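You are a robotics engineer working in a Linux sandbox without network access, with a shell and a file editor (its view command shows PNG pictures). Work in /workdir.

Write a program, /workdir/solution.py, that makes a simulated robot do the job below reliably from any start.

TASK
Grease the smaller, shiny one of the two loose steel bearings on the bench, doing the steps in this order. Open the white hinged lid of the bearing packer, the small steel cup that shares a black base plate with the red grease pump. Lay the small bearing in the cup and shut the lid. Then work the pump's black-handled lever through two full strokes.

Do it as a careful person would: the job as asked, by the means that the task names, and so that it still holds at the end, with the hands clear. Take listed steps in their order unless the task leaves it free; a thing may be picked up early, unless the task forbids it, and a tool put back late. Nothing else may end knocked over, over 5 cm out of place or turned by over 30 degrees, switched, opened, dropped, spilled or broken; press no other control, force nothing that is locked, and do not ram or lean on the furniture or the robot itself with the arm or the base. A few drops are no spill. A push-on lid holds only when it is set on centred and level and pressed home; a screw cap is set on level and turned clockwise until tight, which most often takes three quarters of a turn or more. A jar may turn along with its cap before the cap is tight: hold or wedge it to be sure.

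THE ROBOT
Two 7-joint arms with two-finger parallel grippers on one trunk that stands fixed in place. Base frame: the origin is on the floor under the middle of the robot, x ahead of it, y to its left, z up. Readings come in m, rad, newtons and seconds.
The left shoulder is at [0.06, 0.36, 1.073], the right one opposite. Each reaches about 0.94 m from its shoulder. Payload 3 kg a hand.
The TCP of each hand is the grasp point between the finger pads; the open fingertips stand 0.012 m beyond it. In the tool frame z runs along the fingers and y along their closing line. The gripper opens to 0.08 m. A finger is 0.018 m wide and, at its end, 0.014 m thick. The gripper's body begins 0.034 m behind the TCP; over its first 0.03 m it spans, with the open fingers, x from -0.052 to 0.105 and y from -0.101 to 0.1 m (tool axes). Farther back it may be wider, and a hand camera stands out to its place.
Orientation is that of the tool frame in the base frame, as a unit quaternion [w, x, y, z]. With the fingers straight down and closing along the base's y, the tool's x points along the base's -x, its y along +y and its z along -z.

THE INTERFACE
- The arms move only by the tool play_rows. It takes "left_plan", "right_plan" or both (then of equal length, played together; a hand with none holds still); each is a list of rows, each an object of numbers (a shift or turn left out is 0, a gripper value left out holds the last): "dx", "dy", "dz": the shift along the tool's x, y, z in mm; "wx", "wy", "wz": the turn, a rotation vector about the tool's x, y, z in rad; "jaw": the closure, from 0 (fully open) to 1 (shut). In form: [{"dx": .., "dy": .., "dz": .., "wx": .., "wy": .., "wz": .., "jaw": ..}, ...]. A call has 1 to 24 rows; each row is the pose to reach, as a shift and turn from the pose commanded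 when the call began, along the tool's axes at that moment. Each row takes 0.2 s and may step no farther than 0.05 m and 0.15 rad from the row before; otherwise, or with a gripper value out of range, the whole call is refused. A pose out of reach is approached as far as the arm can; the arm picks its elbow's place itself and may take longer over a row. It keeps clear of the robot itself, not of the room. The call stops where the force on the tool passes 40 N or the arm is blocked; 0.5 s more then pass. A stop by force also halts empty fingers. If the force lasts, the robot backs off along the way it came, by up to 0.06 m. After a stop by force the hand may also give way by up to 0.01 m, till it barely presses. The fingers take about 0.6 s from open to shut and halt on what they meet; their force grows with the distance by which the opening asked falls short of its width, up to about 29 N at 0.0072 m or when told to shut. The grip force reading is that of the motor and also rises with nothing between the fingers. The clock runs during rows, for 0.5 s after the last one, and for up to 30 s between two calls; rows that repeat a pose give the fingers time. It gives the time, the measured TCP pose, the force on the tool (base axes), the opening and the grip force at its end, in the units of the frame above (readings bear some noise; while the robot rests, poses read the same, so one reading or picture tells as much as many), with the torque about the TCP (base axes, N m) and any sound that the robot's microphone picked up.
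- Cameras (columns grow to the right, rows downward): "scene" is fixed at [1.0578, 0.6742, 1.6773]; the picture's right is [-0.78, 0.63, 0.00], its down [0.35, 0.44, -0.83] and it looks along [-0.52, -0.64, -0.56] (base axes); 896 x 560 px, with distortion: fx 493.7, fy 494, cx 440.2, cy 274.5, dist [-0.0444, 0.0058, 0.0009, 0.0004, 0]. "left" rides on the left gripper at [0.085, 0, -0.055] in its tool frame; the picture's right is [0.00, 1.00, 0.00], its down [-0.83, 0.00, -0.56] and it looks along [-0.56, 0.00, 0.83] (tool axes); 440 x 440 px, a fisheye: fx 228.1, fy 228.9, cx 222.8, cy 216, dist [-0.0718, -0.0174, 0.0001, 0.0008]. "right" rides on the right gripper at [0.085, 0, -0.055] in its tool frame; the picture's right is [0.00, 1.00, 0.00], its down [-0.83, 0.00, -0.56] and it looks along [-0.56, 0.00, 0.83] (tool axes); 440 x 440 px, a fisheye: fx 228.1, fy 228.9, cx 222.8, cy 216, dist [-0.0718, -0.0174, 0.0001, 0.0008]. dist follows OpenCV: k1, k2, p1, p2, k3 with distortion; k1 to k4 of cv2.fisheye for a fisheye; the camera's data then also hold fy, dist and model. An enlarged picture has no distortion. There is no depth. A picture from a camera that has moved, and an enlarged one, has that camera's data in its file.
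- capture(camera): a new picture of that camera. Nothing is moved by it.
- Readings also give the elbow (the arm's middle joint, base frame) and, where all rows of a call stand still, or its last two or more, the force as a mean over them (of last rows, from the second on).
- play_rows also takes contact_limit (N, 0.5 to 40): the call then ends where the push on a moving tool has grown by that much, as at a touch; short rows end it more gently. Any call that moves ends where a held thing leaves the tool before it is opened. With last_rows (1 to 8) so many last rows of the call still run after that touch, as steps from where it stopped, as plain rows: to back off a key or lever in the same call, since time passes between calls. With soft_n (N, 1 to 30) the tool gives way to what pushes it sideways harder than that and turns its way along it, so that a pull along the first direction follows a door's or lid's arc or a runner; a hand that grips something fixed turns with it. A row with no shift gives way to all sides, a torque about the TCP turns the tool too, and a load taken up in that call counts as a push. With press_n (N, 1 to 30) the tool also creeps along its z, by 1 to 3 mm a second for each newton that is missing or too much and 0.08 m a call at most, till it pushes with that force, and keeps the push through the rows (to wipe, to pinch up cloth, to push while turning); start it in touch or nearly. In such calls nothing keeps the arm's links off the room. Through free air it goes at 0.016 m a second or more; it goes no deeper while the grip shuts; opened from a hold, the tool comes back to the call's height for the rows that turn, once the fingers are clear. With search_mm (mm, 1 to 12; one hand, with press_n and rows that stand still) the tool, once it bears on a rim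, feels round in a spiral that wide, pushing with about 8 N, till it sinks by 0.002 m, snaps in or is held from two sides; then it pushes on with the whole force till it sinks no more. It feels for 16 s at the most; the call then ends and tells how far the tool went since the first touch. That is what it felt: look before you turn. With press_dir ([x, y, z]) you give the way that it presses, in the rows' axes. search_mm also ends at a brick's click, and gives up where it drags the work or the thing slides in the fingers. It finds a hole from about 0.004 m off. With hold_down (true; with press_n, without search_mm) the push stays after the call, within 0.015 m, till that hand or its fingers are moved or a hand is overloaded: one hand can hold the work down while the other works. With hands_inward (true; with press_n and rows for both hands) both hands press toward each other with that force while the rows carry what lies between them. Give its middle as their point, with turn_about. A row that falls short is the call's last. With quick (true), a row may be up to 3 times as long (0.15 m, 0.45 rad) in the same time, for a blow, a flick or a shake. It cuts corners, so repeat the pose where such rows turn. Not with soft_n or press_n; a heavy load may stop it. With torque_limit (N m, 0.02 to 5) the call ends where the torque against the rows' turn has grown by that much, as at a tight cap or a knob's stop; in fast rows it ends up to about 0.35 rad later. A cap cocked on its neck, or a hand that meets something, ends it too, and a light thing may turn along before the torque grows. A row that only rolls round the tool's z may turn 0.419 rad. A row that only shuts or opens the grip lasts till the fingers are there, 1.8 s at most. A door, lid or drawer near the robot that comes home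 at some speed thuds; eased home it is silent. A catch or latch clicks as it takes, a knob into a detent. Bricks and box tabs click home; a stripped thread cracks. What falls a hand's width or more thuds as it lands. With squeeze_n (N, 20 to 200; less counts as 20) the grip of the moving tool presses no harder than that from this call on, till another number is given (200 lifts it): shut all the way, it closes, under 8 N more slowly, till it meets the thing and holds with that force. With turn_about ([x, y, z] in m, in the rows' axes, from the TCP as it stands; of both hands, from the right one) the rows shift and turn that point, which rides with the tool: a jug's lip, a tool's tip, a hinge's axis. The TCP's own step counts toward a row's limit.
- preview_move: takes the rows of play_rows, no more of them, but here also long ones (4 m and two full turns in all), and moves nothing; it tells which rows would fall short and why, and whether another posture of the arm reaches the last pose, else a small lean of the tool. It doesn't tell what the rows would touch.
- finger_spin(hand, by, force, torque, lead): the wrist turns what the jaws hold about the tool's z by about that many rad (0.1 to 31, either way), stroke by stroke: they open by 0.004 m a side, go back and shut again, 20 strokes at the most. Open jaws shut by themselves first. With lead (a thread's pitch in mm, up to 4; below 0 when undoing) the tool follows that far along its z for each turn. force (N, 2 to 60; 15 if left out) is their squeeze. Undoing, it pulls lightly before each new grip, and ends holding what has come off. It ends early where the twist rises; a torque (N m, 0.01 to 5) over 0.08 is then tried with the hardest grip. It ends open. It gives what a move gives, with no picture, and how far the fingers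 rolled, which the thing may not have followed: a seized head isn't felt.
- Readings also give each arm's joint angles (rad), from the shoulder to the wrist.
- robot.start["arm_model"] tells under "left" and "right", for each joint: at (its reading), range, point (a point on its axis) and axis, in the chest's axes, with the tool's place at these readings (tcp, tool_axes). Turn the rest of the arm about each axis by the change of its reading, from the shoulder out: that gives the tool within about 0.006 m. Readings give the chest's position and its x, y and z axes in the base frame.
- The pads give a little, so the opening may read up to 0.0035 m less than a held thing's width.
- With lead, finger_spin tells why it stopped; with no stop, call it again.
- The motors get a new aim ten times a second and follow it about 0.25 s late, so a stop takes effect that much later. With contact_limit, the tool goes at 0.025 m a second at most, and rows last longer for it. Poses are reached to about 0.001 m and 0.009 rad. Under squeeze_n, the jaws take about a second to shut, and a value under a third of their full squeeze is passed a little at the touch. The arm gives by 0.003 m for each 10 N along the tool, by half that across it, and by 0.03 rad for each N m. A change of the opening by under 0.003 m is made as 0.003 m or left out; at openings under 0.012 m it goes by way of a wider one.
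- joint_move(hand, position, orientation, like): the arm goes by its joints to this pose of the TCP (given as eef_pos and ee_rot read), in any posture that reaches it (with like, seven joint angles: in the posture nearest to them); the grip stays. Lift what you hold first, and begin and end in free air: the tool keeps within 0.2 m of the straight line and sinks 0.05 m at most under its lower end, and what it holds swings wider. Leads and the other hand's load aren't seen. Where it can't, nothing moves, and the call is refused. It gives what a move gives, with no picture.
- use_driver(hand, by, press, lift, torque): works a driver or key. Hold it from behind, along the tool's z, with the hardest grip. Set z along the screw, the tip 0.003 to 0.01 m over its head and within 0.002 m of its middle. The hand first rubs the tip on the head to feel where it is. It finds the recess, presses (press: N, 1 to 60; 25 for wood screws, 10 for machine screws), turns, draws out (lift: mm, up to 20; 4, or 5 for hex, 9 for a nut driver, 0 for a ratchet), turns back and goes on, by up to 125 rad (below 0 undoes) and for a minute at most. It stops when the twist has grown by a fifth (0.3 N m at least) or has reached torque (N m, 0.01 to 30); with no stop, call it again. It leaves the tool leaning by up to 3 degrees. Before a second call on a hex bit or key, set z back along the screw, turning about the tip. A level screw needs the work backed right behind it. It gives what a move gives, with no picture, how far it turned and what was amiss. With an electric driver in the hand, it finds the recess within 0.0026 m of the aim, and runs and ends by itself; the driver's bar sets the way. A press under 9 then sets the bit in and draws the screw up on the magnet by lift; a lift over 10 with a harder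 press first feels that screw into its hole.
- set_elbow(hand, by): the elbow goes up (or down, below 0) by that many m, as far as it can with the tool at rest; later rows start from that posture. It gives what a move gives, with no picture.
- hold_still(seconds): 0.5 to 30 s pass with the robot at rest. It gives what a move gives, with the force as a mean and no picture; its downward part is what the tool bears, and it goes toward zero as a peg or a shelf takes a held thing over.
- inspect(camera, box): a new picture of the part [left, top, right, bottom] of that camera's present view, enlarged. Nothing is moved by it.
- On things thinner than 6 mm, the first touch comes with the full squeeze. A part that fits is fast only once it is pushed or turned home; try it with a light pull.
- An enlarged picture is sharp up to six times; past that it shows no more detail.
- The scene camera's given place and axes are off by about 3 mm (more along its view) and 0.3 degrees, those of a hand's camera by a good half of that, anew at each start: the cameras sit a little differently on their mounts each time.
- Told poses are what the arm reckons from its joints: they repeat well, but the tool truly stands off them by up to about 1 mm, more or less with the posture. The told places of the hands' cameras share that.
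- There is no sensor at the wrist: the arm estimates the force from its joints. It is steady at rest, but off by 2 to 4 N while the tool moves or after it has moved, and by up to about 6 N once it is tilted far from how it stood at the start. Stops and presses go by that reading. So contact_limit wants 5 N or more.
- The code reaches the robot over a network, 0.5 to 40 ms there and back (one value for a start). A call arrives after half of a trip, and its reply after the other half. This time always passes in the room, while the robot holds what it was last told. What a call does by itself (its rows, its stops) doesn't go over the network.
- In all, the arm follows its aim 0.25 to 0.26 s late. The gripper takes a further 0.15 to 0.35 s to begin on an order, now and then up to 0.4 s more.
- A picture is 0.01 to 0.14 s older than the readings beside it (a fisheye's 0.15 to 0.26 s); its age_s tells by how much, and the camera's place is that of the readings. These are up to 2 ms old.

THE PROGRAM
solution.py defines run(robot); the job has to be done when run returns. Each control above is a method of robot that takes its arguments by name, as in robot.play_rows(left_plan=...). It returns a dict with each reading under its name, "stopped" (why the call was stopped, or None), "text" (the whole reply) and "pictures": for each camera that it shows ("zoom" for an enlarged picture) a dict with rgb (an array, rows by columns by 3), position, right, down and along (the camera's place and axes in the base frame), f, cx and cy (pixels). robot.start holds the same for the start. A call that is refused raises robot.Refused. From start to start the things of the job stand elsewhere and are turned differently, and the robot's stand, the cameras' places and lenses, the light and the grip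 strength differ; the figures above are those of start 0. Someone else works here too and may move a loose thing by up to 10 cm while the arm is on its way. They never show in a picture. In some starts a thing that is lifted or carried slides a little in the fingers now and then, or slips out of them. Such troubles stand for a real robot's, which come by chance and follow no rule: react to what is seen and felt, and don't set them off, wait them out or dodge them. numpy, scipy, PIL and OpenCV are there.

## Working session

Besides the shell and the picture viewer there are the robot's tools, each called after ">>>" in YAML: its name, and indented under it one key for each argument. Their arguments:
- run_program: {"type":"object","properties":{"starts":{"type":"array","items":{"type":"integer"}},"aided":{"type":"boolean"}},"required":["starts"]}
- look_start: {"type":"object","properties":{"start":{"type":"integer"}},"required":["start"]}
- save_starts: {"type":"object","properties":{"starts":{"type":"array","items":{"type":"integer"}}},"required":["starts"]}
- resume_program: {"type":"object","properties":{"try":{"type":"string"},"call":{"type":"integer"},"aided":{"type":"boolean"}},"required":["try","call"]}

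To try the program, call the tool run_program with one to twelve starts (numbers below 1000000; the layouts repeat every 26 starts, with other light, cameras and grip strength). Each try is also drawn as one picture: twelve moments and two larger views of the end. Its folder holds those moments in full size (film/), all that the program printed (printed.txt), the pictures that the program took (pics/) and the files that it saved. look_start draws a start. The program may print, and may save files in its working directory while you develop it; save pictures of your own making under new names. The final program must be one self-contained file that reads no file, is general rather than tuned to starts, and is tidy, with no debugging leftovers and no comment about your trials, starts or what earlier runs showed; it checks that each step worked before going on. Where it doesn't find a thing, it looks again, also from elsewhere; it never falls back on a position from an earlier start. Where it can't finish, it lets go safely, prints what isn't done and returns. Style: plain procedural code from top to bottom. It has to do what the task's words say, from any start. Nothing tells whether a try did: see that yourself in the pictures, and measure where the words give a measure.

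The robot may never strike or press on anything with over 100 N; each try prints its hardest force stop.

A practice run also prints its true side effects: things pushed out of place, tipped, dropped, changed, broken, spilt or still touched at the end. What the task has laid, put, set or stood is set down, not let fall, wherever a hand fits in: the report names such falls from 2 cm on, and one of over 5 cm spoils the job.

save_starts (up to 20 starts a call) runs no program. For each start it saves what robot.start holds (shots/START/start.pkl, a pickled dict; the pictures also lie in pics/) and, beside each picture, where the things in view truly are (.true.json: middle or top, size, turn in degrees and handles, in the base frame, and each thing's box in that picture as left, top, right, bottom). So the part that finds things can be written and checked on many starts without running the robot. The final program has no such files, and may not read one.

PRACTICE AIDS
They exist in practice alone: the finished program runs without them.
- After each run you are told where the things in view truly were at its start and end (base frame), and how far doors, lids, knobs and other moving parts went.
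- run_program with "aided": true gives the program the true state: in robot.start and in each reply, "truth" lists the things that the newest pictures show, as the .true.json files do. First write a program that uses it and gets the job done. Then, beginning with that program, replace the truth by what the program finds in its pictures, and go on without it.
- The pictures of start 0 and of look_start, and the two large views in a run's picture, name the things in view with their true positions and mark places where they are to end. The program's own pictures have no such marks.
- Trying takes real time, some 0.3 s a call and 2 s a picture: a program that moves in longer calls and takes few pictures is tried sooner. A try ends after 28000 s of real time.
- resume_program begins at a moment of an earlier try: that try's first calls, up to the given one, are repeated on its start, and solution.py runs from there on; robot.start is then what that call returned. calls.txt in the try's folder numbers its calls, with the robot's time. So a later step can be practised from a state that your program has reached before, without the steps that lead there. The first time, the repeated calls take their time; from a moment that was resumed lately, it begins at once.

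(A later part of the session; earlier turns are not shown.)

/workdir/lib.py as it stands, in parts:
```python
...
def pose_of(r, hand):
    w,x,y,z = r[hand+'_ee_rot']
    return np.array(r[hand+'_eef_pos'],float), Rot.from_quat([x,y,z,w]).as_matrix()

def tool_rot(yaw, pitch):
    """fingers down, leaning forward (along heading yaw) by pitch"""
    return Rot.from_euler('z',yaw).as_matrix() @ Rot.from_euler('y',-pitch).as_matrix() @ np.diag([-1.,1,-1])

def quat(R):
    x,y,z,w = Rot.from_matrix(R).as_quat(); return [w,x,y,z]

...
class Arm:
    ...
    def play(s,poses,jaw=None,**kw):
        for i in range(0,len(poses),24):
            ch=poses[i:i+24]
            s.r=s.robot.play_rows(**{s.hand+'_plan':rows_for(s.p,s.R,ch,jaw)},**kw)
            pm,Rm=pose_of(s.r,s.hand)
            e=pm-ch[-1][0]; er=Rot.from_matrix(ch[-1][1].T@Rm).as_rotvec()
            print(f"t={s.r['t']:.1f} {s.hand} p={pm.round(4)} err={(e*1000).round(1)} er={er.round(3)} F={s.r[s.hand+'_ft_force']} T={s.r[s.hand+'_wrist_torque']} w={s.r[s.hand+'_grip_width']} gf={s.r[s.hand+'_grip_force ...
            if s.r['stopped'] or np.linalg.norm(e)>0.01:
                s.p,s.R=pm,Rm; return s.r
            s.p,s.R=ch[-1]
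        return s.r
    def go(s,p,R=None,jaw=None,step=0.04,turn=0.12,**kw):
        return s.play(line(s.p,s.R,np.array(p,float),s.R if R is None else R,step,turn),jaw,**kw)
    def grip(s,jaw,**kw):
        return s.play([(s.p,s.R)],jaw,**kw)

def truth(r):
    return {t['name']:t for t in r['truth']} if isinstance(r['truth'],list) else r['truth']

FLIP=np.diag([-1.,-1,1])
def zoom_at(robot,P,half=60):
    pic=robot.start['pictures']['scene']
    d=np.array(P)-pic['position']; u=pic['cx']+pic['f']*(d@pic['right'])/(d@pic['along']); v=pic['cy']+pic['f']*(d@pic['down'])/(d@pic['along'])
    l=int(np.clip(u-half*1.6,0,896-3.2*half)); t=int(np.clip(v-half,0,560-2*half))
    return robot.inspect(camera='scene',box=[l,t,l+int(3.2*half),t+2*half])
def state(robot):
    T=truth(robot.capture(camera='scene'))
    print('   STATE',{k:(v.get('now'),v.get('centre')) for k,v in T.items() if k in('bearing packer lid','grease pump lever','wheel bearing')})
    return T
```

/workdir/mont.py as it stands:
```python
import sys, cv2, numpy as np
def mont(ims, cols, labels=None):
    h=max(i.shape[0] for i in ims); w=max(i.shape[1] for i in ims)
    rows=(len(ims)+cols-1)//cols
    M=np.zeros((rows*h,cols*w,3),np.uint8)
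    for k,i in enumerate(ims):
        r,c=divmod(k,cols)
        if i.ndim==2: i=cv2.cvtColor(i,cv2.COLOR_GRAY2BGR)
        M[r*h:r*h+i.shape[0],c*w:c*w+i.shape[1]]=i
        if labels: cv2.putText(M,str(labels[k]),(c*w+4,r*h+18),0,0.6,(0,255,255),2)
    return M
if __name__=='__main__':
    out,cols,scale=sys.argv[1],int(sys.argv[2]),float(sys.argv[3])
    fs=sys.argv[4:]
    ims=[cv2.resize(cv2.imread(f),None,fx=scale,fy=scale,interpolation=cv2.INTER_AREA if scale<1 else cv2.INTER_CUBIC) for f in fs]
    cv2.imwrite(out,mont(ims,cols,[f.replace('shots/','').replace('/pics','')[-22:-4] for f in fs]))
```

View /workdir/view/a.png

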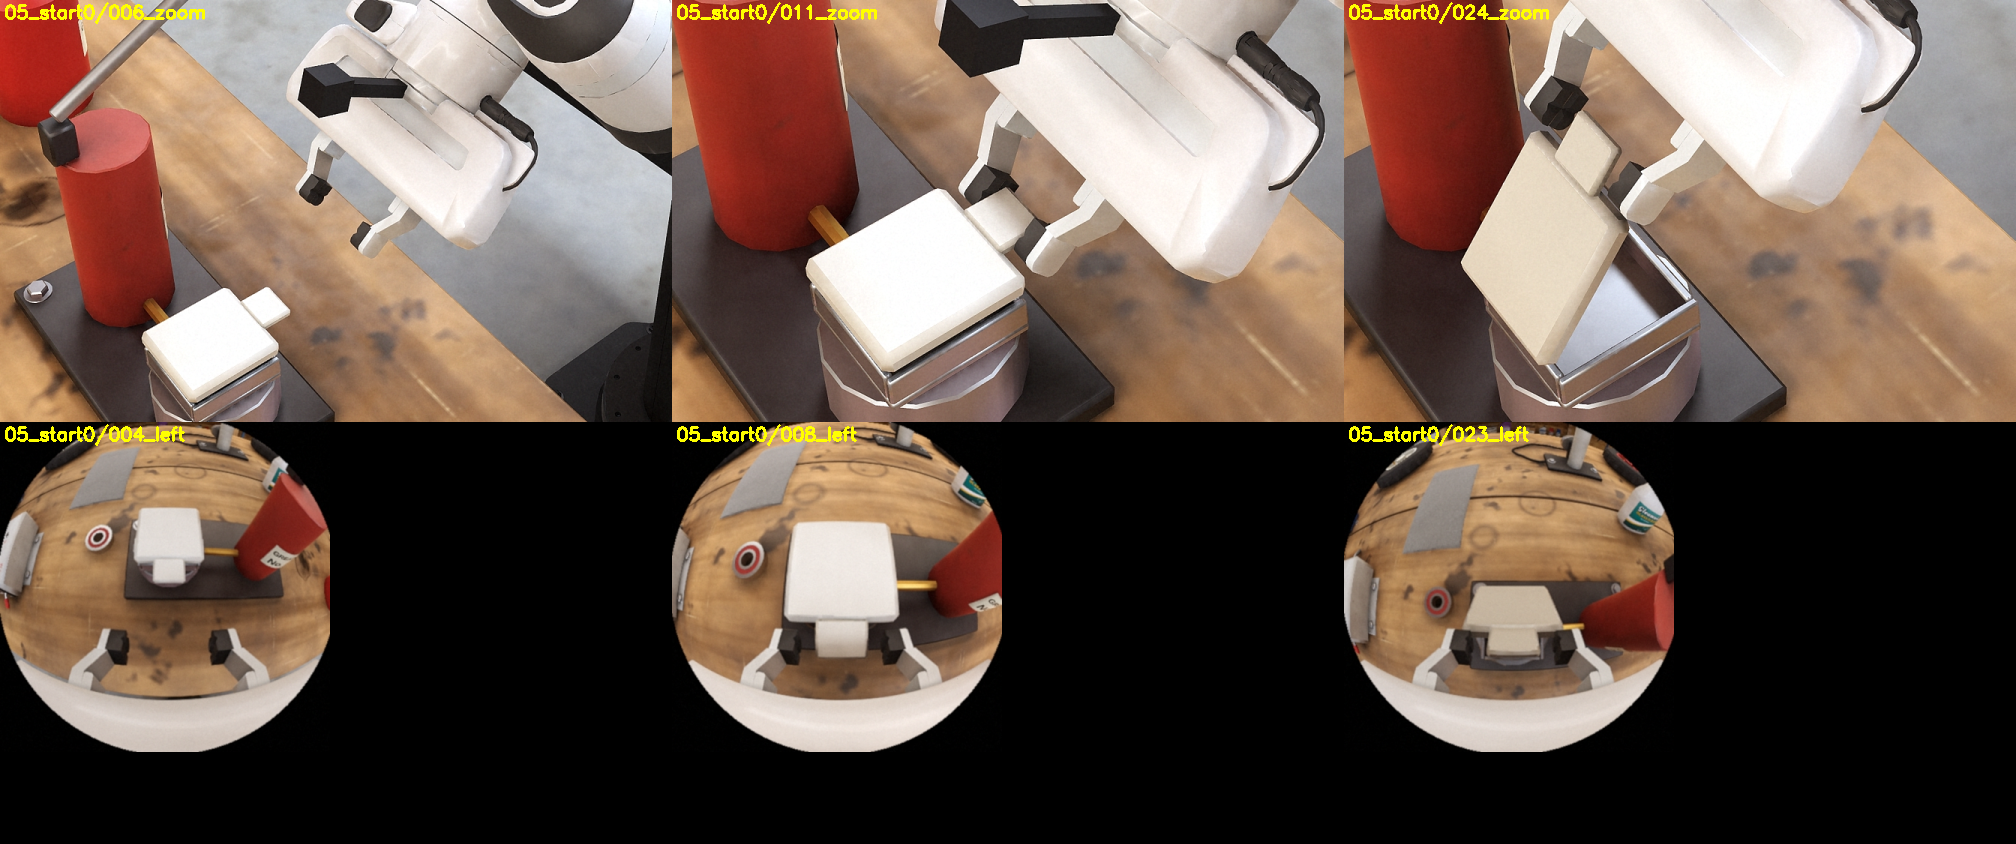

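```bash
cd /workdir; cat > ex3.py <<'E'
def run(robot):
    T=truth(robot.start)
    cup=np.array(T['packer cup']['top'])
    L=Arm(robot,'left')
    piv=np.array(T['bearing packer lid']['pivot'])
    def tab(a,r=0.096,h=0.005):
        a=np.radians(a); return piv+np.array([-r*np.cos(a)+h*np.sin(a),0,r*np.sin(a)+h*np.cos(a)])
    R=tool_rot(0,np.radians(50))@FLIP
    pre=tab(0)-R[:,2]*0.08
    r=robot.joint_move(hand='left',position=list(pre+[0,0.05,0.1]),orientation=quat(R))
    L.p,L.R=pose_of(r,'left')
    L.go(pre,R,jaw=0.35)
    L.go(tab(0),step=0.02)
    L.grip(1.0,squeeze_n=20)
    for a0 in [0,35,70]:
        L.play([(tab(a),R) for a in np.linspace(a0,min(a0+35,102),8)[1:]]); print(L.r['left_joint angles'])
    state(robot)
    L.grip(0.35); state(robot)
    robot.capture(camera='left')
    zoom_at(robot,tab(0),60)
    L.go(L.p-R[:,2]*0.05)
    robot.capture(camera='left')
    b=np.array(T['wheel bearing']['centre'])
    Rb=tool_rot(np.radians(-10),np.radians(30))@FLIP
    g=np.array([b[0],b[1],0.9+0.004+0.015])
    L.go(g+[0,0,0.14],Rb,jaw=0)
    robot.capture(camera='left')
    L.go(g+[0,0,0.04],Rb)
    robot.capture(camera='left')
    L.go(g,step=0.01,contact_limit=8)
    robot.capture(camera='left')
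    zoom_at(robot,g,40)
    L.grip(1.0,squeeze_n=200)
    robot.capture(camera='left')
    L.go(g+[0,0,0.09],step=0.02)
    robot.capture(camera='left')
    robot.inspect(camera='left',box=[140,200,300,360])
    state(robot)
    q=cup+[0,0,0.019]
    L.go(q+[0,0,0.04],step=0.02)
    robot.capture(camera='left')
    zoom_at(robot,q,50)
    L.go(q,step=0.004,contact_limit=6)
    robot.capture(camera='left')
    zoom_at(robot,q,50)
    state(robot)
    L.grip(0.25)
    state(robot)
    L.go(L.p+[-0.02,0,0.06])
    robot.capture(camera='left')
    L.go(tab(102)-R[:,2]*0.05,R,jaw=0.35)
    L.go(tab(102),step=0.02)
    L.grip(1.0,squeeze_n=20)
    for a0,a1 in [(102,70),(70,35),(35,5),(5,0),(0,-1.5)]:
        L.play([(tab(a),R) for a in np.linspace(a0,a1,8)[1:]])
        state(robot)
    L.grip(0.35); state(robot)
    L.go(L.p-R[:,2]*0.08)
    L.go(L.p+[-0.1,0.2,0.1])
    A=Arm(robot,'right')
    lp=np.array(T['grease pump lever']['pivot'])
    def hd(a,r=0.18):
        a=np.radians(27.9-a); return lp+np.array([-r*np.cos(a),0,r*np.sin(a)])
    R=tool_rot(0,np.radians(10))
    A.go(hd(0)+[0,0,0.1],R,jaw=0.2)
    robot.capture(camera='right')
    A.go(hd(0),step=0.02)
    robot.capture(camera='right')
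    zoom_at(robot,hd(0),70)
    A.grip(1.0)
    for a0,a1 in [(0,5),(5,15),(15,25),(25,29)]:
        A.play([(hd(a),R) for a in np.linspace(a0,a1,6)[1:]])
        state(robot)
    zoom_at(robot,hd(0),70)
    for a0,a1 in [(29,15),(15,0),(0,15)]:
        A.play([(hd(a),R) for a in np.linspace(a0,a1,6)[1:]])
        state(robot)
    A.grip(0.2); state(robot)
    robot.hold_still(seconds=2); state(robot)
E
cat lib.py ex3.py > solution.py
```

```text
(no output)
```

>>> run_program:
  starts: [0]
  aided: true

```text
start 0: the program crashed; ended at 41 s after 42 calls; force stops 3, the hardest at 54 N; side effects: none; picture: runs/006_start0/film.png
truly, at the start (base frame, m): bearing packer lid middle [0.797, 0.12, 0.974], turned to -0.0 degrees (shut 0.0, open 105.0); wheel bearing middle [0.836, 0.232, 0.907], turned 126.0 degrees; packer cup top [0.8, 0.12, 0.95], turned -90.0 degrees; grease pump lever middle [0.703, -0.01, 1.172], turned to -0.0 degrees (shut 0.0, open 30.0)
truly, at the end (base frame, m): bearing packer lid middle [0.855, 0.12, 1.015], turned to 104.2 degrees (shut 0.0, open 105.0); wheel bearing middle [0.836, 0.232, 0.907], turned 126.0 degrees; packer cup top [0.8, 0.12, 0.95], turned -90.0 degrees; grease pump lever middle [0.703, -0.01, 1.172], turned to -0.0 degrees (shut 0.0, open 30.0); plug drawer middle [0.779, 0.253, 0.781], slid to 0.0 (shut 0.0, open 0.312); grey rag middle [1.06, 0.267, 0.901], its own corners [[1.191, 0.204, 0.901], [1.191, 0.208, 0.903], [0.932, 0.208, 0.903], [0.93, 0.207, 0.901]], 55% lying open; spray bottle trigger middle [1.02, -0.133, 1.125], turned to -0.0 degrees (shut 0.0, open 20.0); spray bottle middle [1.02, -0.17, 1.035], turned -90.0 degrees; bearing heater switch middle [0.714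, 0.46, 0.93], turned to -0.0 degrees (shut 0.0, open 50.0); fuel bottle middle [0.74, -0.29, 0.99], turned -90.0 degrees; fuel bottle cap middle [0.74, -0.29, 1.089], turned -90.0 degrees
truly, parts that move: bearing packer lid turns from 0 (shut) to 105 (open) degrees: -0 at the start, -0 to 104.2 on the way, 104.2 at the end; grease pump lever turns from 0 (shut) to 30 (open) degrees: -0 at the start, -0 to -0 on the way, -0 at the end; bearing heater switch turns from 0 (shut) to 50 (open) degrees: -0 at the start, -0 to -0 on the way, -0 at the end; plug drawer slides from 0 (shut) to 312 (open) mm: 0 at the start, 0 to 0 on the way, 0 at the end; spray bottle trigger turns from 0 (shut) to 20 (open) degrees: -0 at the start, -0 to -0 on the way, -0 at the end; tire pump handle slides from 0 (shut) to 150 (open) mm: -0 at the start, -0 to -0 on the way, -0 at the end
bout the tool's z of: [1.222, -5.585]", 'stops so far: 1, the hardest at 44 N', 'stopped in row 2 (left hand): the force on the tool passed its limit at 44 N (the readings are from after the stop); the commanded pose is now the measured one']
t=38.1 left p=[0.8005 0.1213 0.9861] err=[ -28.     1.3 -110.9] er=[-0.097 -0.298  0.119] F=[2.1, 2.0, 2.4] T=[-0.03, 0.32, -0.11] w=0.0288 gf=0.0 stop=stopped in row 3 (left hand): the force on the tool passed its limit at 54 N (the readings are from after the stop); the commanded pose is now the measured one ["left joints allow a turn about the tool's z of: [1.222, -5.585]", 'stops so far: 2, the hardest at 54 N', 'stopped in row 3 (left hand): the force on the tool passed its limit at 54 N (the readings are from after the stop); the commanded pose is now the measured one']
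t=39.1 left p=[0.8142 0.1206 0.9849] err=[-52.7   0.6 -80. ] er=[-0.001 -0.019 -0.001] F=[0.8, 1.5, 0.3] T=[0.0, 0.23, 0.17] w=0.0288 gf=0.0 stop=stopped in row 3 (left hand): the force on the tool passed its limit at 40 N (the readings are from after the stop); the commanded pose is now the measured one ["left joints allow a turn about the tool's z of: [1.222, -5.585]", 'stops so far: 3, the hardest at 54 N', 'stopped in row 3 (left hand): the force on the tool passed its limit at 40 N (the readings are from after the stop); the commanded pose is now the measured one']
t=40.7 left p=[0.8142 0.1201 0.9845] err=[ 0.  -0.5 -0.4] er=[0. 0. 0.] F=[0.1, 0.0, -0.7] T=[0.05, 0.13, 0.2] w=0.0006 gf=0.1 stop=None ["left joints allow a turn about the tool's z of: [1.222, -5.585]", 'stops so far: 3, the hardest at 54 N']
Traceback (most recent call last):
  File "solution.py", line 115, in run
    L.play([(tab(a),R) for a in np.linspace(a0,a1,8)[1:]])
    ~~~~~~^^^^^^^^^^^^^^^^^^^^^^^^^^^^^^^^^^^^^^^^^^^^^^^^
  File "solution.py", line 35, in play
    s.r=s.robot.play_rows(**{s.hand+'_plan':rows_for(s.p,s.R,ch,jaw)},**kw)
        ~~~~~~~~~~~~~~~~~^^^^^^^^^^^^^^^^^^^^^^^^^^^^^^^^^^^^^^^^^^^^^^^^^^
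Refused: row 1 steps farther than a row can; nothing moved
```

```bash
cd /workdir; cat runs/006_start0/printed.txt | sed 's/\["left joints allow[^"]*"//' | cut -c1-330; cat runs/006_start0/calls.txt | tr '\n' ';'; python3 mont.py view/a.png 4 1 $(ls runs/006_start0/pics/*left.png | grep -v 000_); python3 mont.py view/b.png 2 1 $(ls runs/006_start0/pics/*zoom.png)
```

```text
t=5.0 left p=[0.6851 0.1204 1.0288] err=[0.4 0.4 0.4] er=[-0.001 -0.002 -0.003] F=[0.0, 2.6, 0.7] T=[0.03, 0.14, -0.05] w=0.052 gf=0.1 stop=None ]
t=6.3 left p=[0.7462 0.1195 0.9778] err=[ 0.2 -0.5  0.8] er=[-0.004 -0.004 -0.002] F=[-2.4, 0.9, -2.0] T=[0.09, -0.35, -0.02] w=0.052 gf=0.1 stop=None ]
t=8.9 left p=[0.7462 0.1203 0.977 ] err=[0.2 0.3 0. ] er=[-0.002 -0.005 -0.001] F=[1.5, 2.8, -1.1] T=[0.15, -0.11, 0.09] w=0.0298 gf=17.4 stop=None ]
t=10.8 left p=[0.7667 0.12   1.0304] err=[ 0.5  0.  -0.8] er=[ 0.    -0.008  0.   ] F=[-0.1, 1.5, -3.7] T=[0.24, -0.03, 0.17] w=0.03 gf=18.0 stop=None ]
[0.122, 0.442, 0.18, 1.784, -1.342, 0.274, -1.679]
t=12.8 left p=[0.8141 0.1203 1.0622] err=[ 0.2  0.3 -1.7] er=[ 0.001 -0.008 -0.002] F=[-0.3, 0.5, -5.6] T=[0.21, 0.22, 0.27] w=0.0298 gf=17.6 stop=None ]
[0.068, 0.531, 0.255, 1.611, -1.136, 0.335, -1.936]
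t=14.7 left p=[0.8665 0.1203 1.0629] err=[-0.4  0.3 -2. ] er=[ 0.    -0.011  0.   ] F=[-4.8, 2.0, -8.1] T=[0.17, 0.06, 0.04] w=0.03 gf=17.7 stop=None ]
[0.054, 0.7, 0.3, 1.37, -1.033, 0.4, -2.107]
   STATE {'bearing packer lid': (104.2, [0.855, 0.12, 1.015]), 'wheel bearing': (None, [0.836, 0.232, 0.907]), 'grease pump lever': (-0.0, [0.703, -0.01, 1.172])}
t=17.1 left p=[0.8666 0.1203 1.063 ] err=[-0.3  0.3 -1.9] er=[ 0.    -0.011  0.   ] F=[-1.7, 1.1, 0.3] T=[0.15, -0.06, 0.02] w=0.052 gf=0.0 stop=None ]
   STATE {'bearing packer lid': (104.2, [0.855, 0.12, 1.015]), 'wheel bearing': (None, [0.836, 0.232, 0.907]), 'grease pump lever': (-0.0, [0.703, -0.01, 1.172])}
t=18.2 left p=[0.8286 0.1196 1.0966] err=[ 0.1 -0.4 -0.4] er=[-0.005 -0.004 -0.004] F=[-1.0, 3.0, -2.1] T=[-0.01, -0.18, -0.1] w=0.052 gf=0.1 stop=None ]
t=19.6 left p=[0.8363 0.2312 1.0586] err=[ 0.3 -0.8 -0.4] er=[-0.008  0.001  0.002] F=[0.6, 1.1, 0.1] T=[0.06, 0.22, 0.07] w=0.08 gf=0.1 stop=None ]
t=20.8 left p=[0.8357 0.2308 0.9594] err=[-0.3 -1.2  0.4] er=[-0.003  0.005  0.001] F=[-0.4, 1.4, 1.0] T=[-0.04, 0.11, 0.0] w=0.08 gf=0.1 stop=None ]
t=22.7 left p=[0.836  0.2316 0.9404] err=[ 0.  -0.4 21.4] er=[-0.013  0.003  0.   ] F=[-1.9, 4.3, 2.5] T=[-0.43, 0.19, -0.31] w=0.08 gf=0.1 stop=stopped in row 4 (left hand): the force on the tool changed by as much as was asked; the commanded pose now lies on the row's line, as far along as the tool got , "stopped in row 4 (lef
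t=24.3 left p=[0.8365 0.2311 0.9408] err=[ 0.5 -0.5  0.4] er=[ 0.009 -0.005 -0.004] F=[-0.6, 2.6, 2.2] T=[-0.32, 0.11, -0.09] w=0.0 gf=22.8 stop=None ]
t=25.7 left p=[0.8369 0.2314 1.0086] err=[ 0.9 -0.6 -0.4] er=[ 0.013 -0.005 -0.003] F=[0.8, 2.0, -1.7] T=[0.06, 0.03, -0.14] w=0.0 gf=22.3 stop=None ]
   STATE {'bearing packer lid': (104.2, [0.855, 0.12, 1.015]), 'wheel bearing': (None, [0.836, 0.232, 0.907]), 'grease pump lever': (-0.0, [0.703, -0.01, 1.172])}
t=27.6 left p=[0.8008 0.1199 1.0079] err=[ 0.8 -0.1 -1.1] er=[ 0.015 -0.003 -0.002] F=[-0.1, 1.8, 0.3] T=[-0.04, 0.16, 0.03] w=0.0 gf=22.6 stop=None ]
t=30.2 left p=[0.8006 0.1193 0.9678] err=[ 0.6 -0.7 -1.2] er=[ 0.012 -0.003 -0.001] F=[2.0, 2.1, 1.6] T=[-0.17, 0.38, -0.04] w=0.0 gf=22.3 stop=None ]
   STATE {'bearing packer lid': (104.2, [0.855, 0.12, 1.015]), 'wheel bearing': (None, [0.836, 0.232, 0.907]), 'grease pump lever': (-0.0, [0.703, -0.01, 1.172])}
t=35.9 left p=[0.8011 0.1208 0.9675] err=[ 1.1  0.8 -1.5] er=[ 0.012 -0.003 -0.001] F=[-0.5, 3.4, 1.2] T=[0.04, 0.05, 0.03] w=0.0288 gf=0.0 stop=None ]
   STATE {'bearing packer lid': (104.2, [0.855, 0.12, 1.015]), 'wheel bearing': (None, [0.836, 0.232, 0.907]), 'grease pump lever': (-0.0, [0.703, -0.01, 1.172])}
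t=37.1 left p=[0.801  0.1208 0.9676] err=[ 21.    0.8 -61.4] er=[ 0.014 -0.011 -0.003] F=[5.0, 1.6, -1.6] T=[0.03, 0.13, -0.02] w=0.0288 gf=0.0 stop=stopped in row 2 (left hand): the force on the tool passed its limit at 44 N (the readings are from after the stop); the commanded pose is now the measured one , 'stops so far: 1, t
t=38.1 left p=[0.8005 0.1213 0.9861] err=[ -28.     1.3 -110.9] er=[-0.097 -0.298  0.119] F=[2.1, 2.0, 2.4] T=[-0.03, 0.32, -0.11] w=0.0288 gf=0.0 stop=stopped in row 3 (left hand): the force on the tool passed its limit at 54 N (the readings are from after the stop); the commanded pose is now the measured one , 'stops so far: 2
t=39.1 left p=[0.8142 0.1206 0.9849] err=[-52.7   0.6 -80. ] er=[-0.001 -0.019 -0.001] F=[0.8, 1.5, 0.3] T=[0.0, 0.23, 0.17] w=0.0288 gf=0.0 stop=stopped in row 3 (left hand): the force on the tool passed its limit at 40 N (the readings are from after the stop); the commanded pose is now the measured one , 'stops so far: 3, the 
t=40.7 left p=[0.8142 0.1201 0.9845] err=[ 0.  -0.5 -0.4] er=[0. 0. 0.] F=[0.1, 0.0, -0.7] T=[0.05, 0.13, 0.2] w=0.0006 gf=0.1 stop=None , 'stops so far: 3, the hardest at 54 N']
Traceback (most recent call last):
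  File "solution.py", line 115, in run
    L.play([(tab(a),R) for a in np.linspace(a0,a1,8)[1:]])
    ~~~~~~^^^^^^^^^^^^^^^^^^^^^^^^^^^^^^^^^^^^^^^^^^^^^^^^
  File "solution.py", line 35, in play
    s.r=s.robot.play_rows(**{s.hand+'_plan':rows_for(s.p,s.R,ch,jaw)},**kw)
        ~~~~~~~~~~~~~~~~~^^^^^^^^^^^^^^^^^^^^^^^^^^^^^^^^^^^^^^^^^^^^^^^^^^
Refused: row 1 steps farther than a row can; nothing moved
1 3.8 s joint_move;2 5.0 s play_rows;3 6.3 s play_rows;4 8.9 s play_rows;5 10.8 s play_rows;6 12.8 s play_rows;7 14.7 s play_rows;8 14.7 s capture;9 17.1 s play_rows;10 17.2 s capture;11 17.2 s capture;12 17.3 s inspect;13 18.2 s play_rows;14 18.3 s capture;15 19.6 s play_rows;16 19.6 s capture;17 20.8 s play_rows;18 20.8 s capture;19 22.7 s play_rows;20 22.7 s capture;21 22.7 s inspect;22 24.3 s play_rows;23 24.3 s capture;24 25.7 s play_rows;25 25.7 s capture;26 25.8 s inspect;27 25.8 s capture;28 27.6 s play_rows;29 27.6 s capture;30 27.6 s inspect;31 30.2 s play_rows;32 30.2 s capture;33 30.3 s inspect;34 30.3 s capture;35 35.9 s play_rows;36 35.9 s capture;37 37.1 s play_rows;38 37.1 s capture;39 38.1 s play_rows;40 39.1 s play_rows;41 40.7 s play_rows;
```

View /workdir/view/a.png

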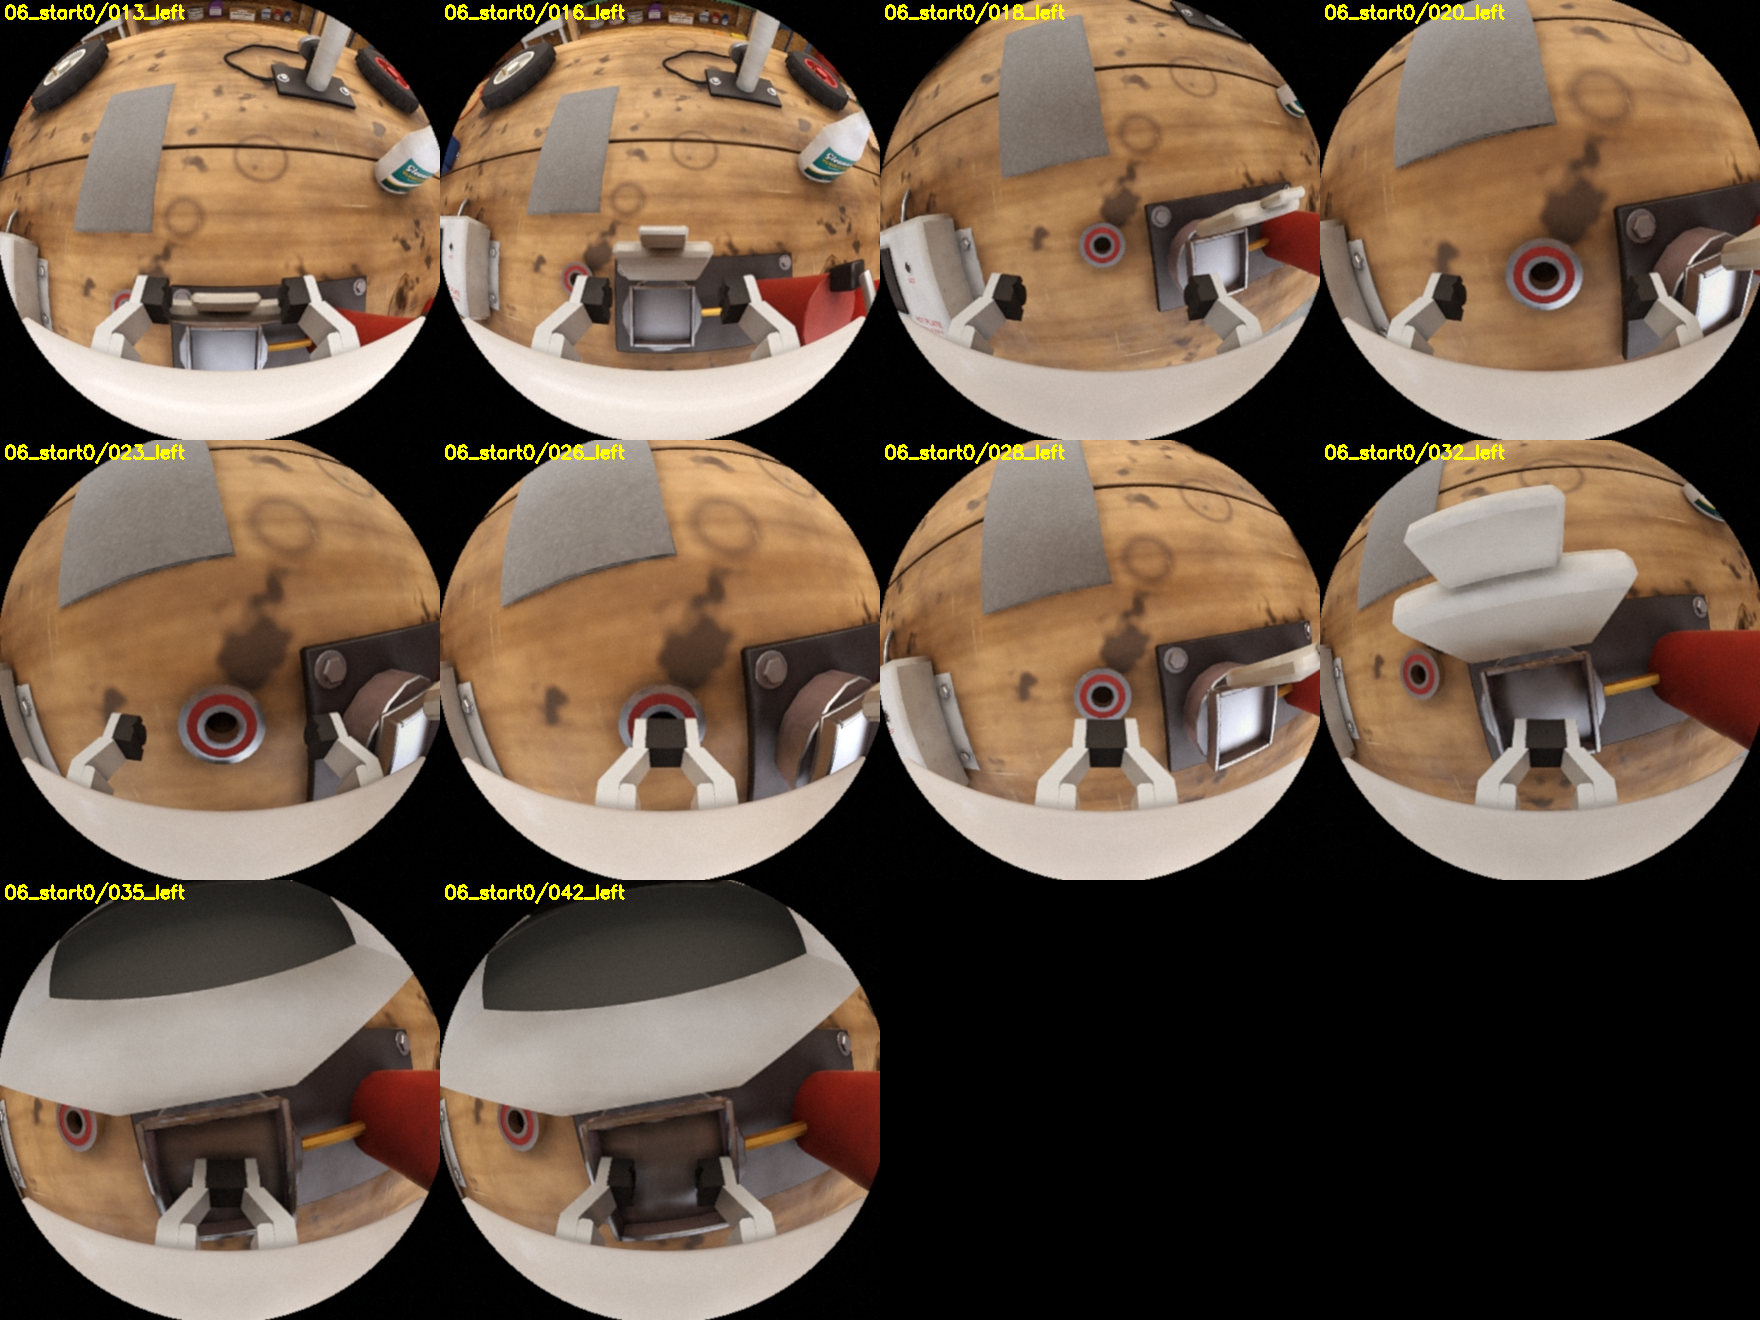

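View /workdir/view/b.png

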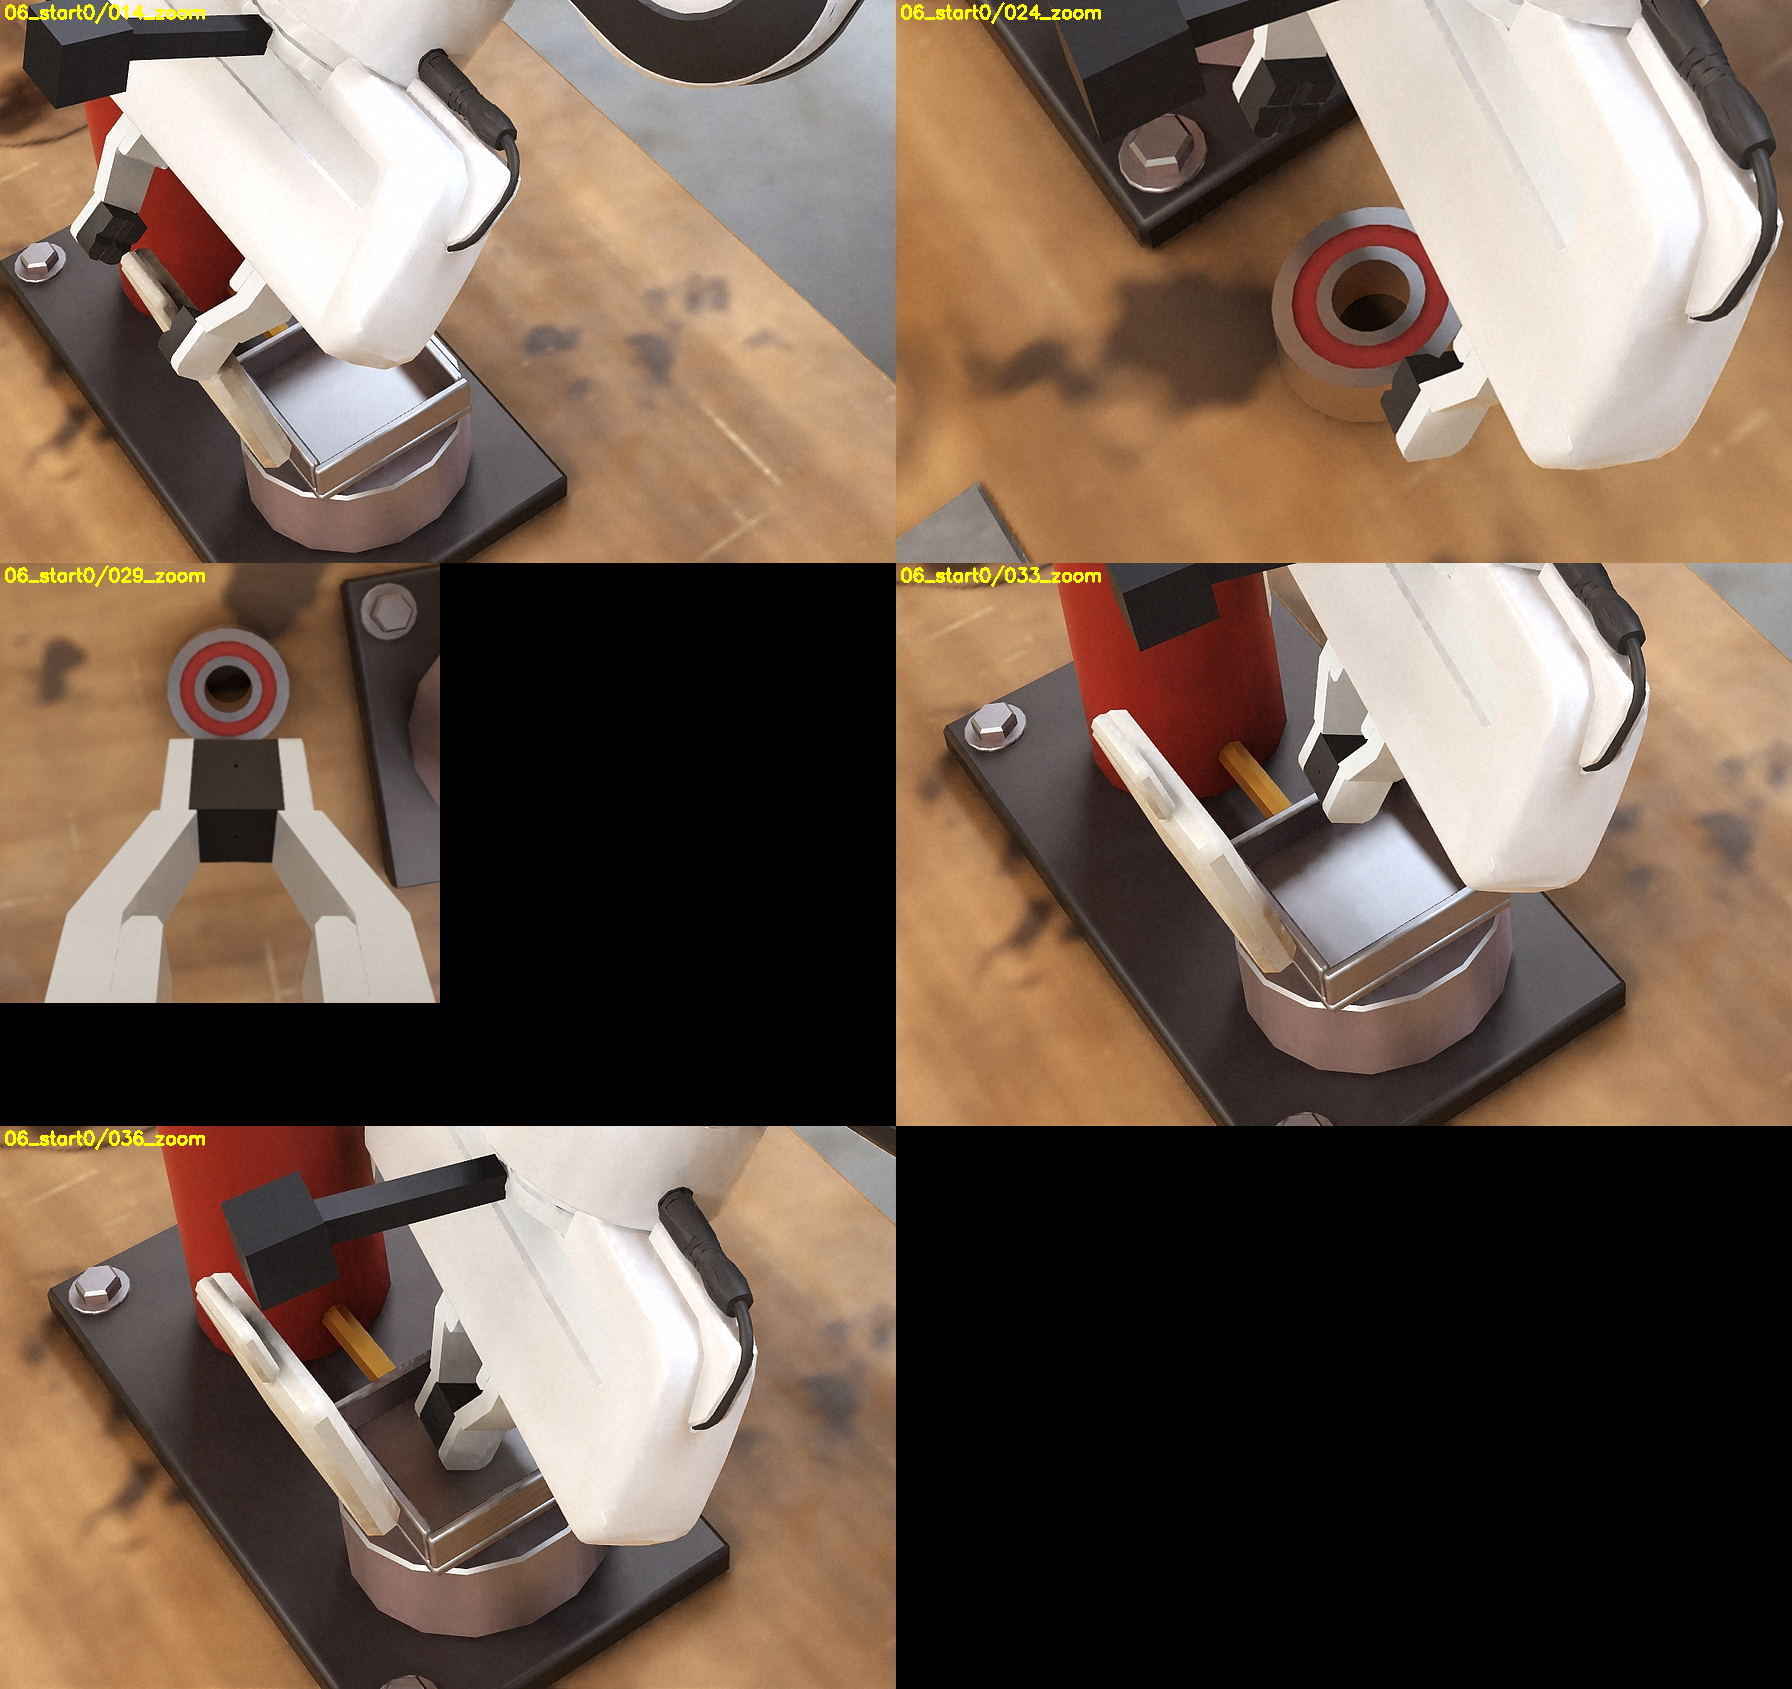

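```bash
cd /workdir; sed -i "s/if not l.startswith(('left_','right_','chest','t:'))/if not l.startswith(('left_','right_','chest','t:','left joints','right joints','stopped in'))/" lib.py; cat > ex4.py <<'E'
def run(robot):
    T=truth(robot.start)
    cup=np.array(T['packer cup']['top'])
    L=Arm(robot,'left')
    piv=np.array(T['bearing packer lid']['pivot'])
    def tab(a,r=0.096,h=0.005):
        a=np.radians(a); return piv+np.array([-r*np.cos(a)+h*np.sin(a),0,r*np.sin(a)+h*np.cos(a)])
    R=tool_rot(0,np.radians(50))@FLIP
    L.go(tab(104),R,step=0.02)
    L.grip(1.0,squeeze_n=20)
    for a0,a1 in [(104,70),(70,35),(35,5),(5,0),(0,-1.5),(-1.5,-3)]:
        L.play([(tab(a),R) for a in np.linspace(a0,a1,8)[1:]])
        state(robot)
    L.grip(0.35); state(robot)
    L.go(L.p-R[:,2]*0.08)
    L.go(L.p+[-0.1,0.2,0.1])
    A=Arm(robot,'right')
    lp=np.array([0.83,-0.01,1.105])
    def hd(a,r=0.18):
        a=np.radians(27.9-a); return lp+np.array([-r*np.cos(a),0,r*np.sin(a)])
    R=tool_rot(0,np.radians(10))
    A.go(hd(0)+[0,0,0.1],R,jaw=0.2)
    robot.capture(camera='right')
    A.go(hd(0),step=0.02)
    robot.capture(camera='right')
    zoom_at(robot,hd(0),70)
    A.grip(1.0)
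    for a0,a1 in [(0,5),(5,15),(15,25),(25,29),(29,31)]:
        A.play([(hd(a),R) for a in np.linspace(a0,a1,6)[1:]])
        state(robot)
    zoom_at(robot,hd(0),70)
    for a0,a1 in [(29,15),(15,0),(0,15)]:
        A.play([(hd(a),R) for a in np.linspace(a0,a1,6)[1:]])
        state(robot)
    A.grip(0.2); state(robot)
    robot.hold_still(seconds=2); state(robot)
E
cat lib.py ex4.py > solution.py
```

```text
(no output)
```

>>> resume_program:
  try: "runs/006_start0"
  call: 14
  aided: true

```text
start 0: the program crashed; ended at 43 s after 22 calls; force stops 0; side effects: none; picture: runs/007_start0/film.png
truly, at the start (base frame, m): bearing packer lid middle [0.797, 0.12, 0.974], turned to -0.0 degrees (shut 0.0, open 105.0); wheel bearing middle [0.836, 0.232, 0.907], turned 126.0 degrees; packer cup top [0.8, 0.12, 0.95], turned -90.0 degrees; grease pump lever middle [0.703, -0.01, 1.172], turned to -0.0 degrees (shut 0.0, open 30.0)
truly, at the end (base frame, m): bearing packer lid middle [0.797, 0.12, 0.974], turned to -0.0 degrees (shut 0.0, open 105.0); wheel bearing middle [0.836, 0.232, 0.907], turned 126.0 degrees; packer cup top [0.8, 0.12, 0.95], turned -90.0 degrees; grease pump lever middle [0.703, -0.01, 1.172], turned to -0.0 degrees (shut 0.0, open 30.0); bearing heater switch middle [0.714, 0.46, 0.93], turned to -0.0 degrees (shut 0.0, open 50.0); fuel bottle cap middle [0.74, -0.29, 1.089], turned -90.0 degrees; fuel bottle middle [0.74, -0.29, 0.99], turned -90.0 degrees; spray bottle trigger middle [1.02, -0.133, 1.125], turned to -0.0 degrees (shut 0.0, open 20.0); plug drawer middle [0.779, 0.253, 0.781], slid to 0.0 (shut 0.0, open 0.312); spray bottle middle [1.02, -0.17, 1.035], turned -90.0 degrees; exhaust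 fan switch middle [0.71, -0.43, 1.06], turned to -0.0 degrees (shut 0.0, open 50.0)
truly, parts that move: bearing packer lid turns from 0 (shut) to 105 (open) degrees: -0 at the start, -0 to 104.2 on the way, -0 at the end; grease pump lever turns from 0 (shut) to 30 (open) degrees: -0 at the start, -0 to -0 on the way, -0 at the end; bearing heater switch turns from 0 (shut) to 50 (open) degrees: -0 at the start, -0 to -0 on the way, -0 at the end; plug drawer slides from 0 (shut) to 312 (open) mm: 0 at the start, 0 to 0 on the way, 0 at the end; spray bottle trigger turns from 0 (shut) to 20 (open) degrees: -0 at the start, -0 to -0 on the way, -0 at the end; tire pump handle slides from 0 (shut) to 150 (open) mm: -0 at the start, -0 to -0 on the way, -0 at the end; exhaust fan switch turns from 0 (shut) to 50 (open) degrees: -0 at the start, -0 to -0 on the way, -0 at the end
 lid': (2.5, [0.797, 0.12, 0.976]), 'wheel bearing': (None, [0.836, 0.232, 0.907]), 'grease pump lever': (-0.0, [0.703, -0.01, 1.172])}
t=29.6 left p=[0.7489 0.1203 0.9817] err=[2.9 0.3 4.7] er=[0.    0.007 0.   ] F=[7.3, 1.4, 7.9] T=[-0.13, 0.08, -0.12] w=0.0298 gf=17.6 stop=None ['heard: thud']
   STATE {'bearing packer lid': (-0.0, [0.797, 0.12, 0.974]), 'wheel bearing': (None, [0.836, 0.232, 0.907]), 'grease pump lever': (-0.0, [0.703, -0.01, 1.172])}
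t=31.7 left p=[0.7489 0.1203 0.9816] err=[3.  0.3 7.1] er=[-0.002  0.007 -0.001] F=[8.0, 1.4, 13.3] T=[0.01, 0.22, -0.08] w=0.0298 gf=17.6 stop=None []
   STATE {'bearing packer lid': (-0.0, [0.797, 0.12, 0.974]), 'wheel bearing': (None, [0.836, 0.232, 0.907]), 'grease pump lever': (-0.0, [0.703, -0.01, 1.172])}
t=33.7 left p=[0.7488 0.1203 0.9816] err=[2.9 0.3 9.6] er=[0.    0.012 0.   ] F=[7.6, 1.8, 16.6] T=[-0.03, 0.2, -0.12] w=0.0298 gf=17.9 stop=None []
   STATE {'bearing packer lid': (-0.0, [0.797, 0.12, 0.974]), 'wheel bearing': (None, [0.836, 0.232, 0.907]), 'grease pump lever': (-0.0, [0.703, -0.01, 1.172])}
t=35.3 left p=[0.7488 0.1203 0.9814] err=[ 0.   0.  -0.2] er=[0. 0. 0.] F=[-0.1, 3.1, 0.9] T=[-0.06, 0.18, -0.07] w=0.052 gf=0.0 stop=None []
   STATE {'bearing packer lid': (-0.0, [0.797, 0.12, 0.974]), 'wheel bearing': (None, [0.836, 0.232, 0.907]), 'grease pump lever': (-0.0, [0.703, -0.01, 1.172])}
t=36.6 left p=[0.6852 0.1207 1.0243] err=[-2.3  0.4 -8.7] er=[ 0.003 -0.006  0.004] F=[-1.5, 1.9, -0.6] T=[0.18, -0.1, -0.06] w=0.052 gf=0.0 stop=None []
t=38.7 left p=[0.5863 0.3208 1.1258] err=[-1.2  0.5 -7.2] er=[ 0.003 -0.006  0.004] F=[-2.2, 2.5, -1.2] T=[0.11, -0.12, 0.03] w=0.052 gf=0.0 stop=None []
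t=41.0 right p=[ 0.6708 -0.0104  1.2899] err=[-0.1 -0.4  0.7] er=[-0.002  0.002  0.   ] F=[0.7, 0.5, -1.3] T=[-0.08, -0.05, 0.05] w=0.064 gf=0.1 stop=None []
t=42.8 right p=[ 0.6708 -0.0113  1.1894] err=[-0.1 -1.3  0.2] er=[-0.002  0.002  0.002] F=[0.2, -0.5, 0.8] T=[-0.07, 0.02, 0.16] w=0.064 gf=0.0 stop=None []
Traceback (most recent call last):
  File "solution.py", line 86, in run
    zoom_at(robot,hd(0),70)
    ~~~~~~~^^^^^^^^^^^^^^^^
  File "solution.py", line 53, in zoom_at
    pic=robot.start['pictures']['scene']
        ~~~~~~~~~~~~~~~~~~~~~~~^^^^^^^^^
KeyError: 'scene'
```

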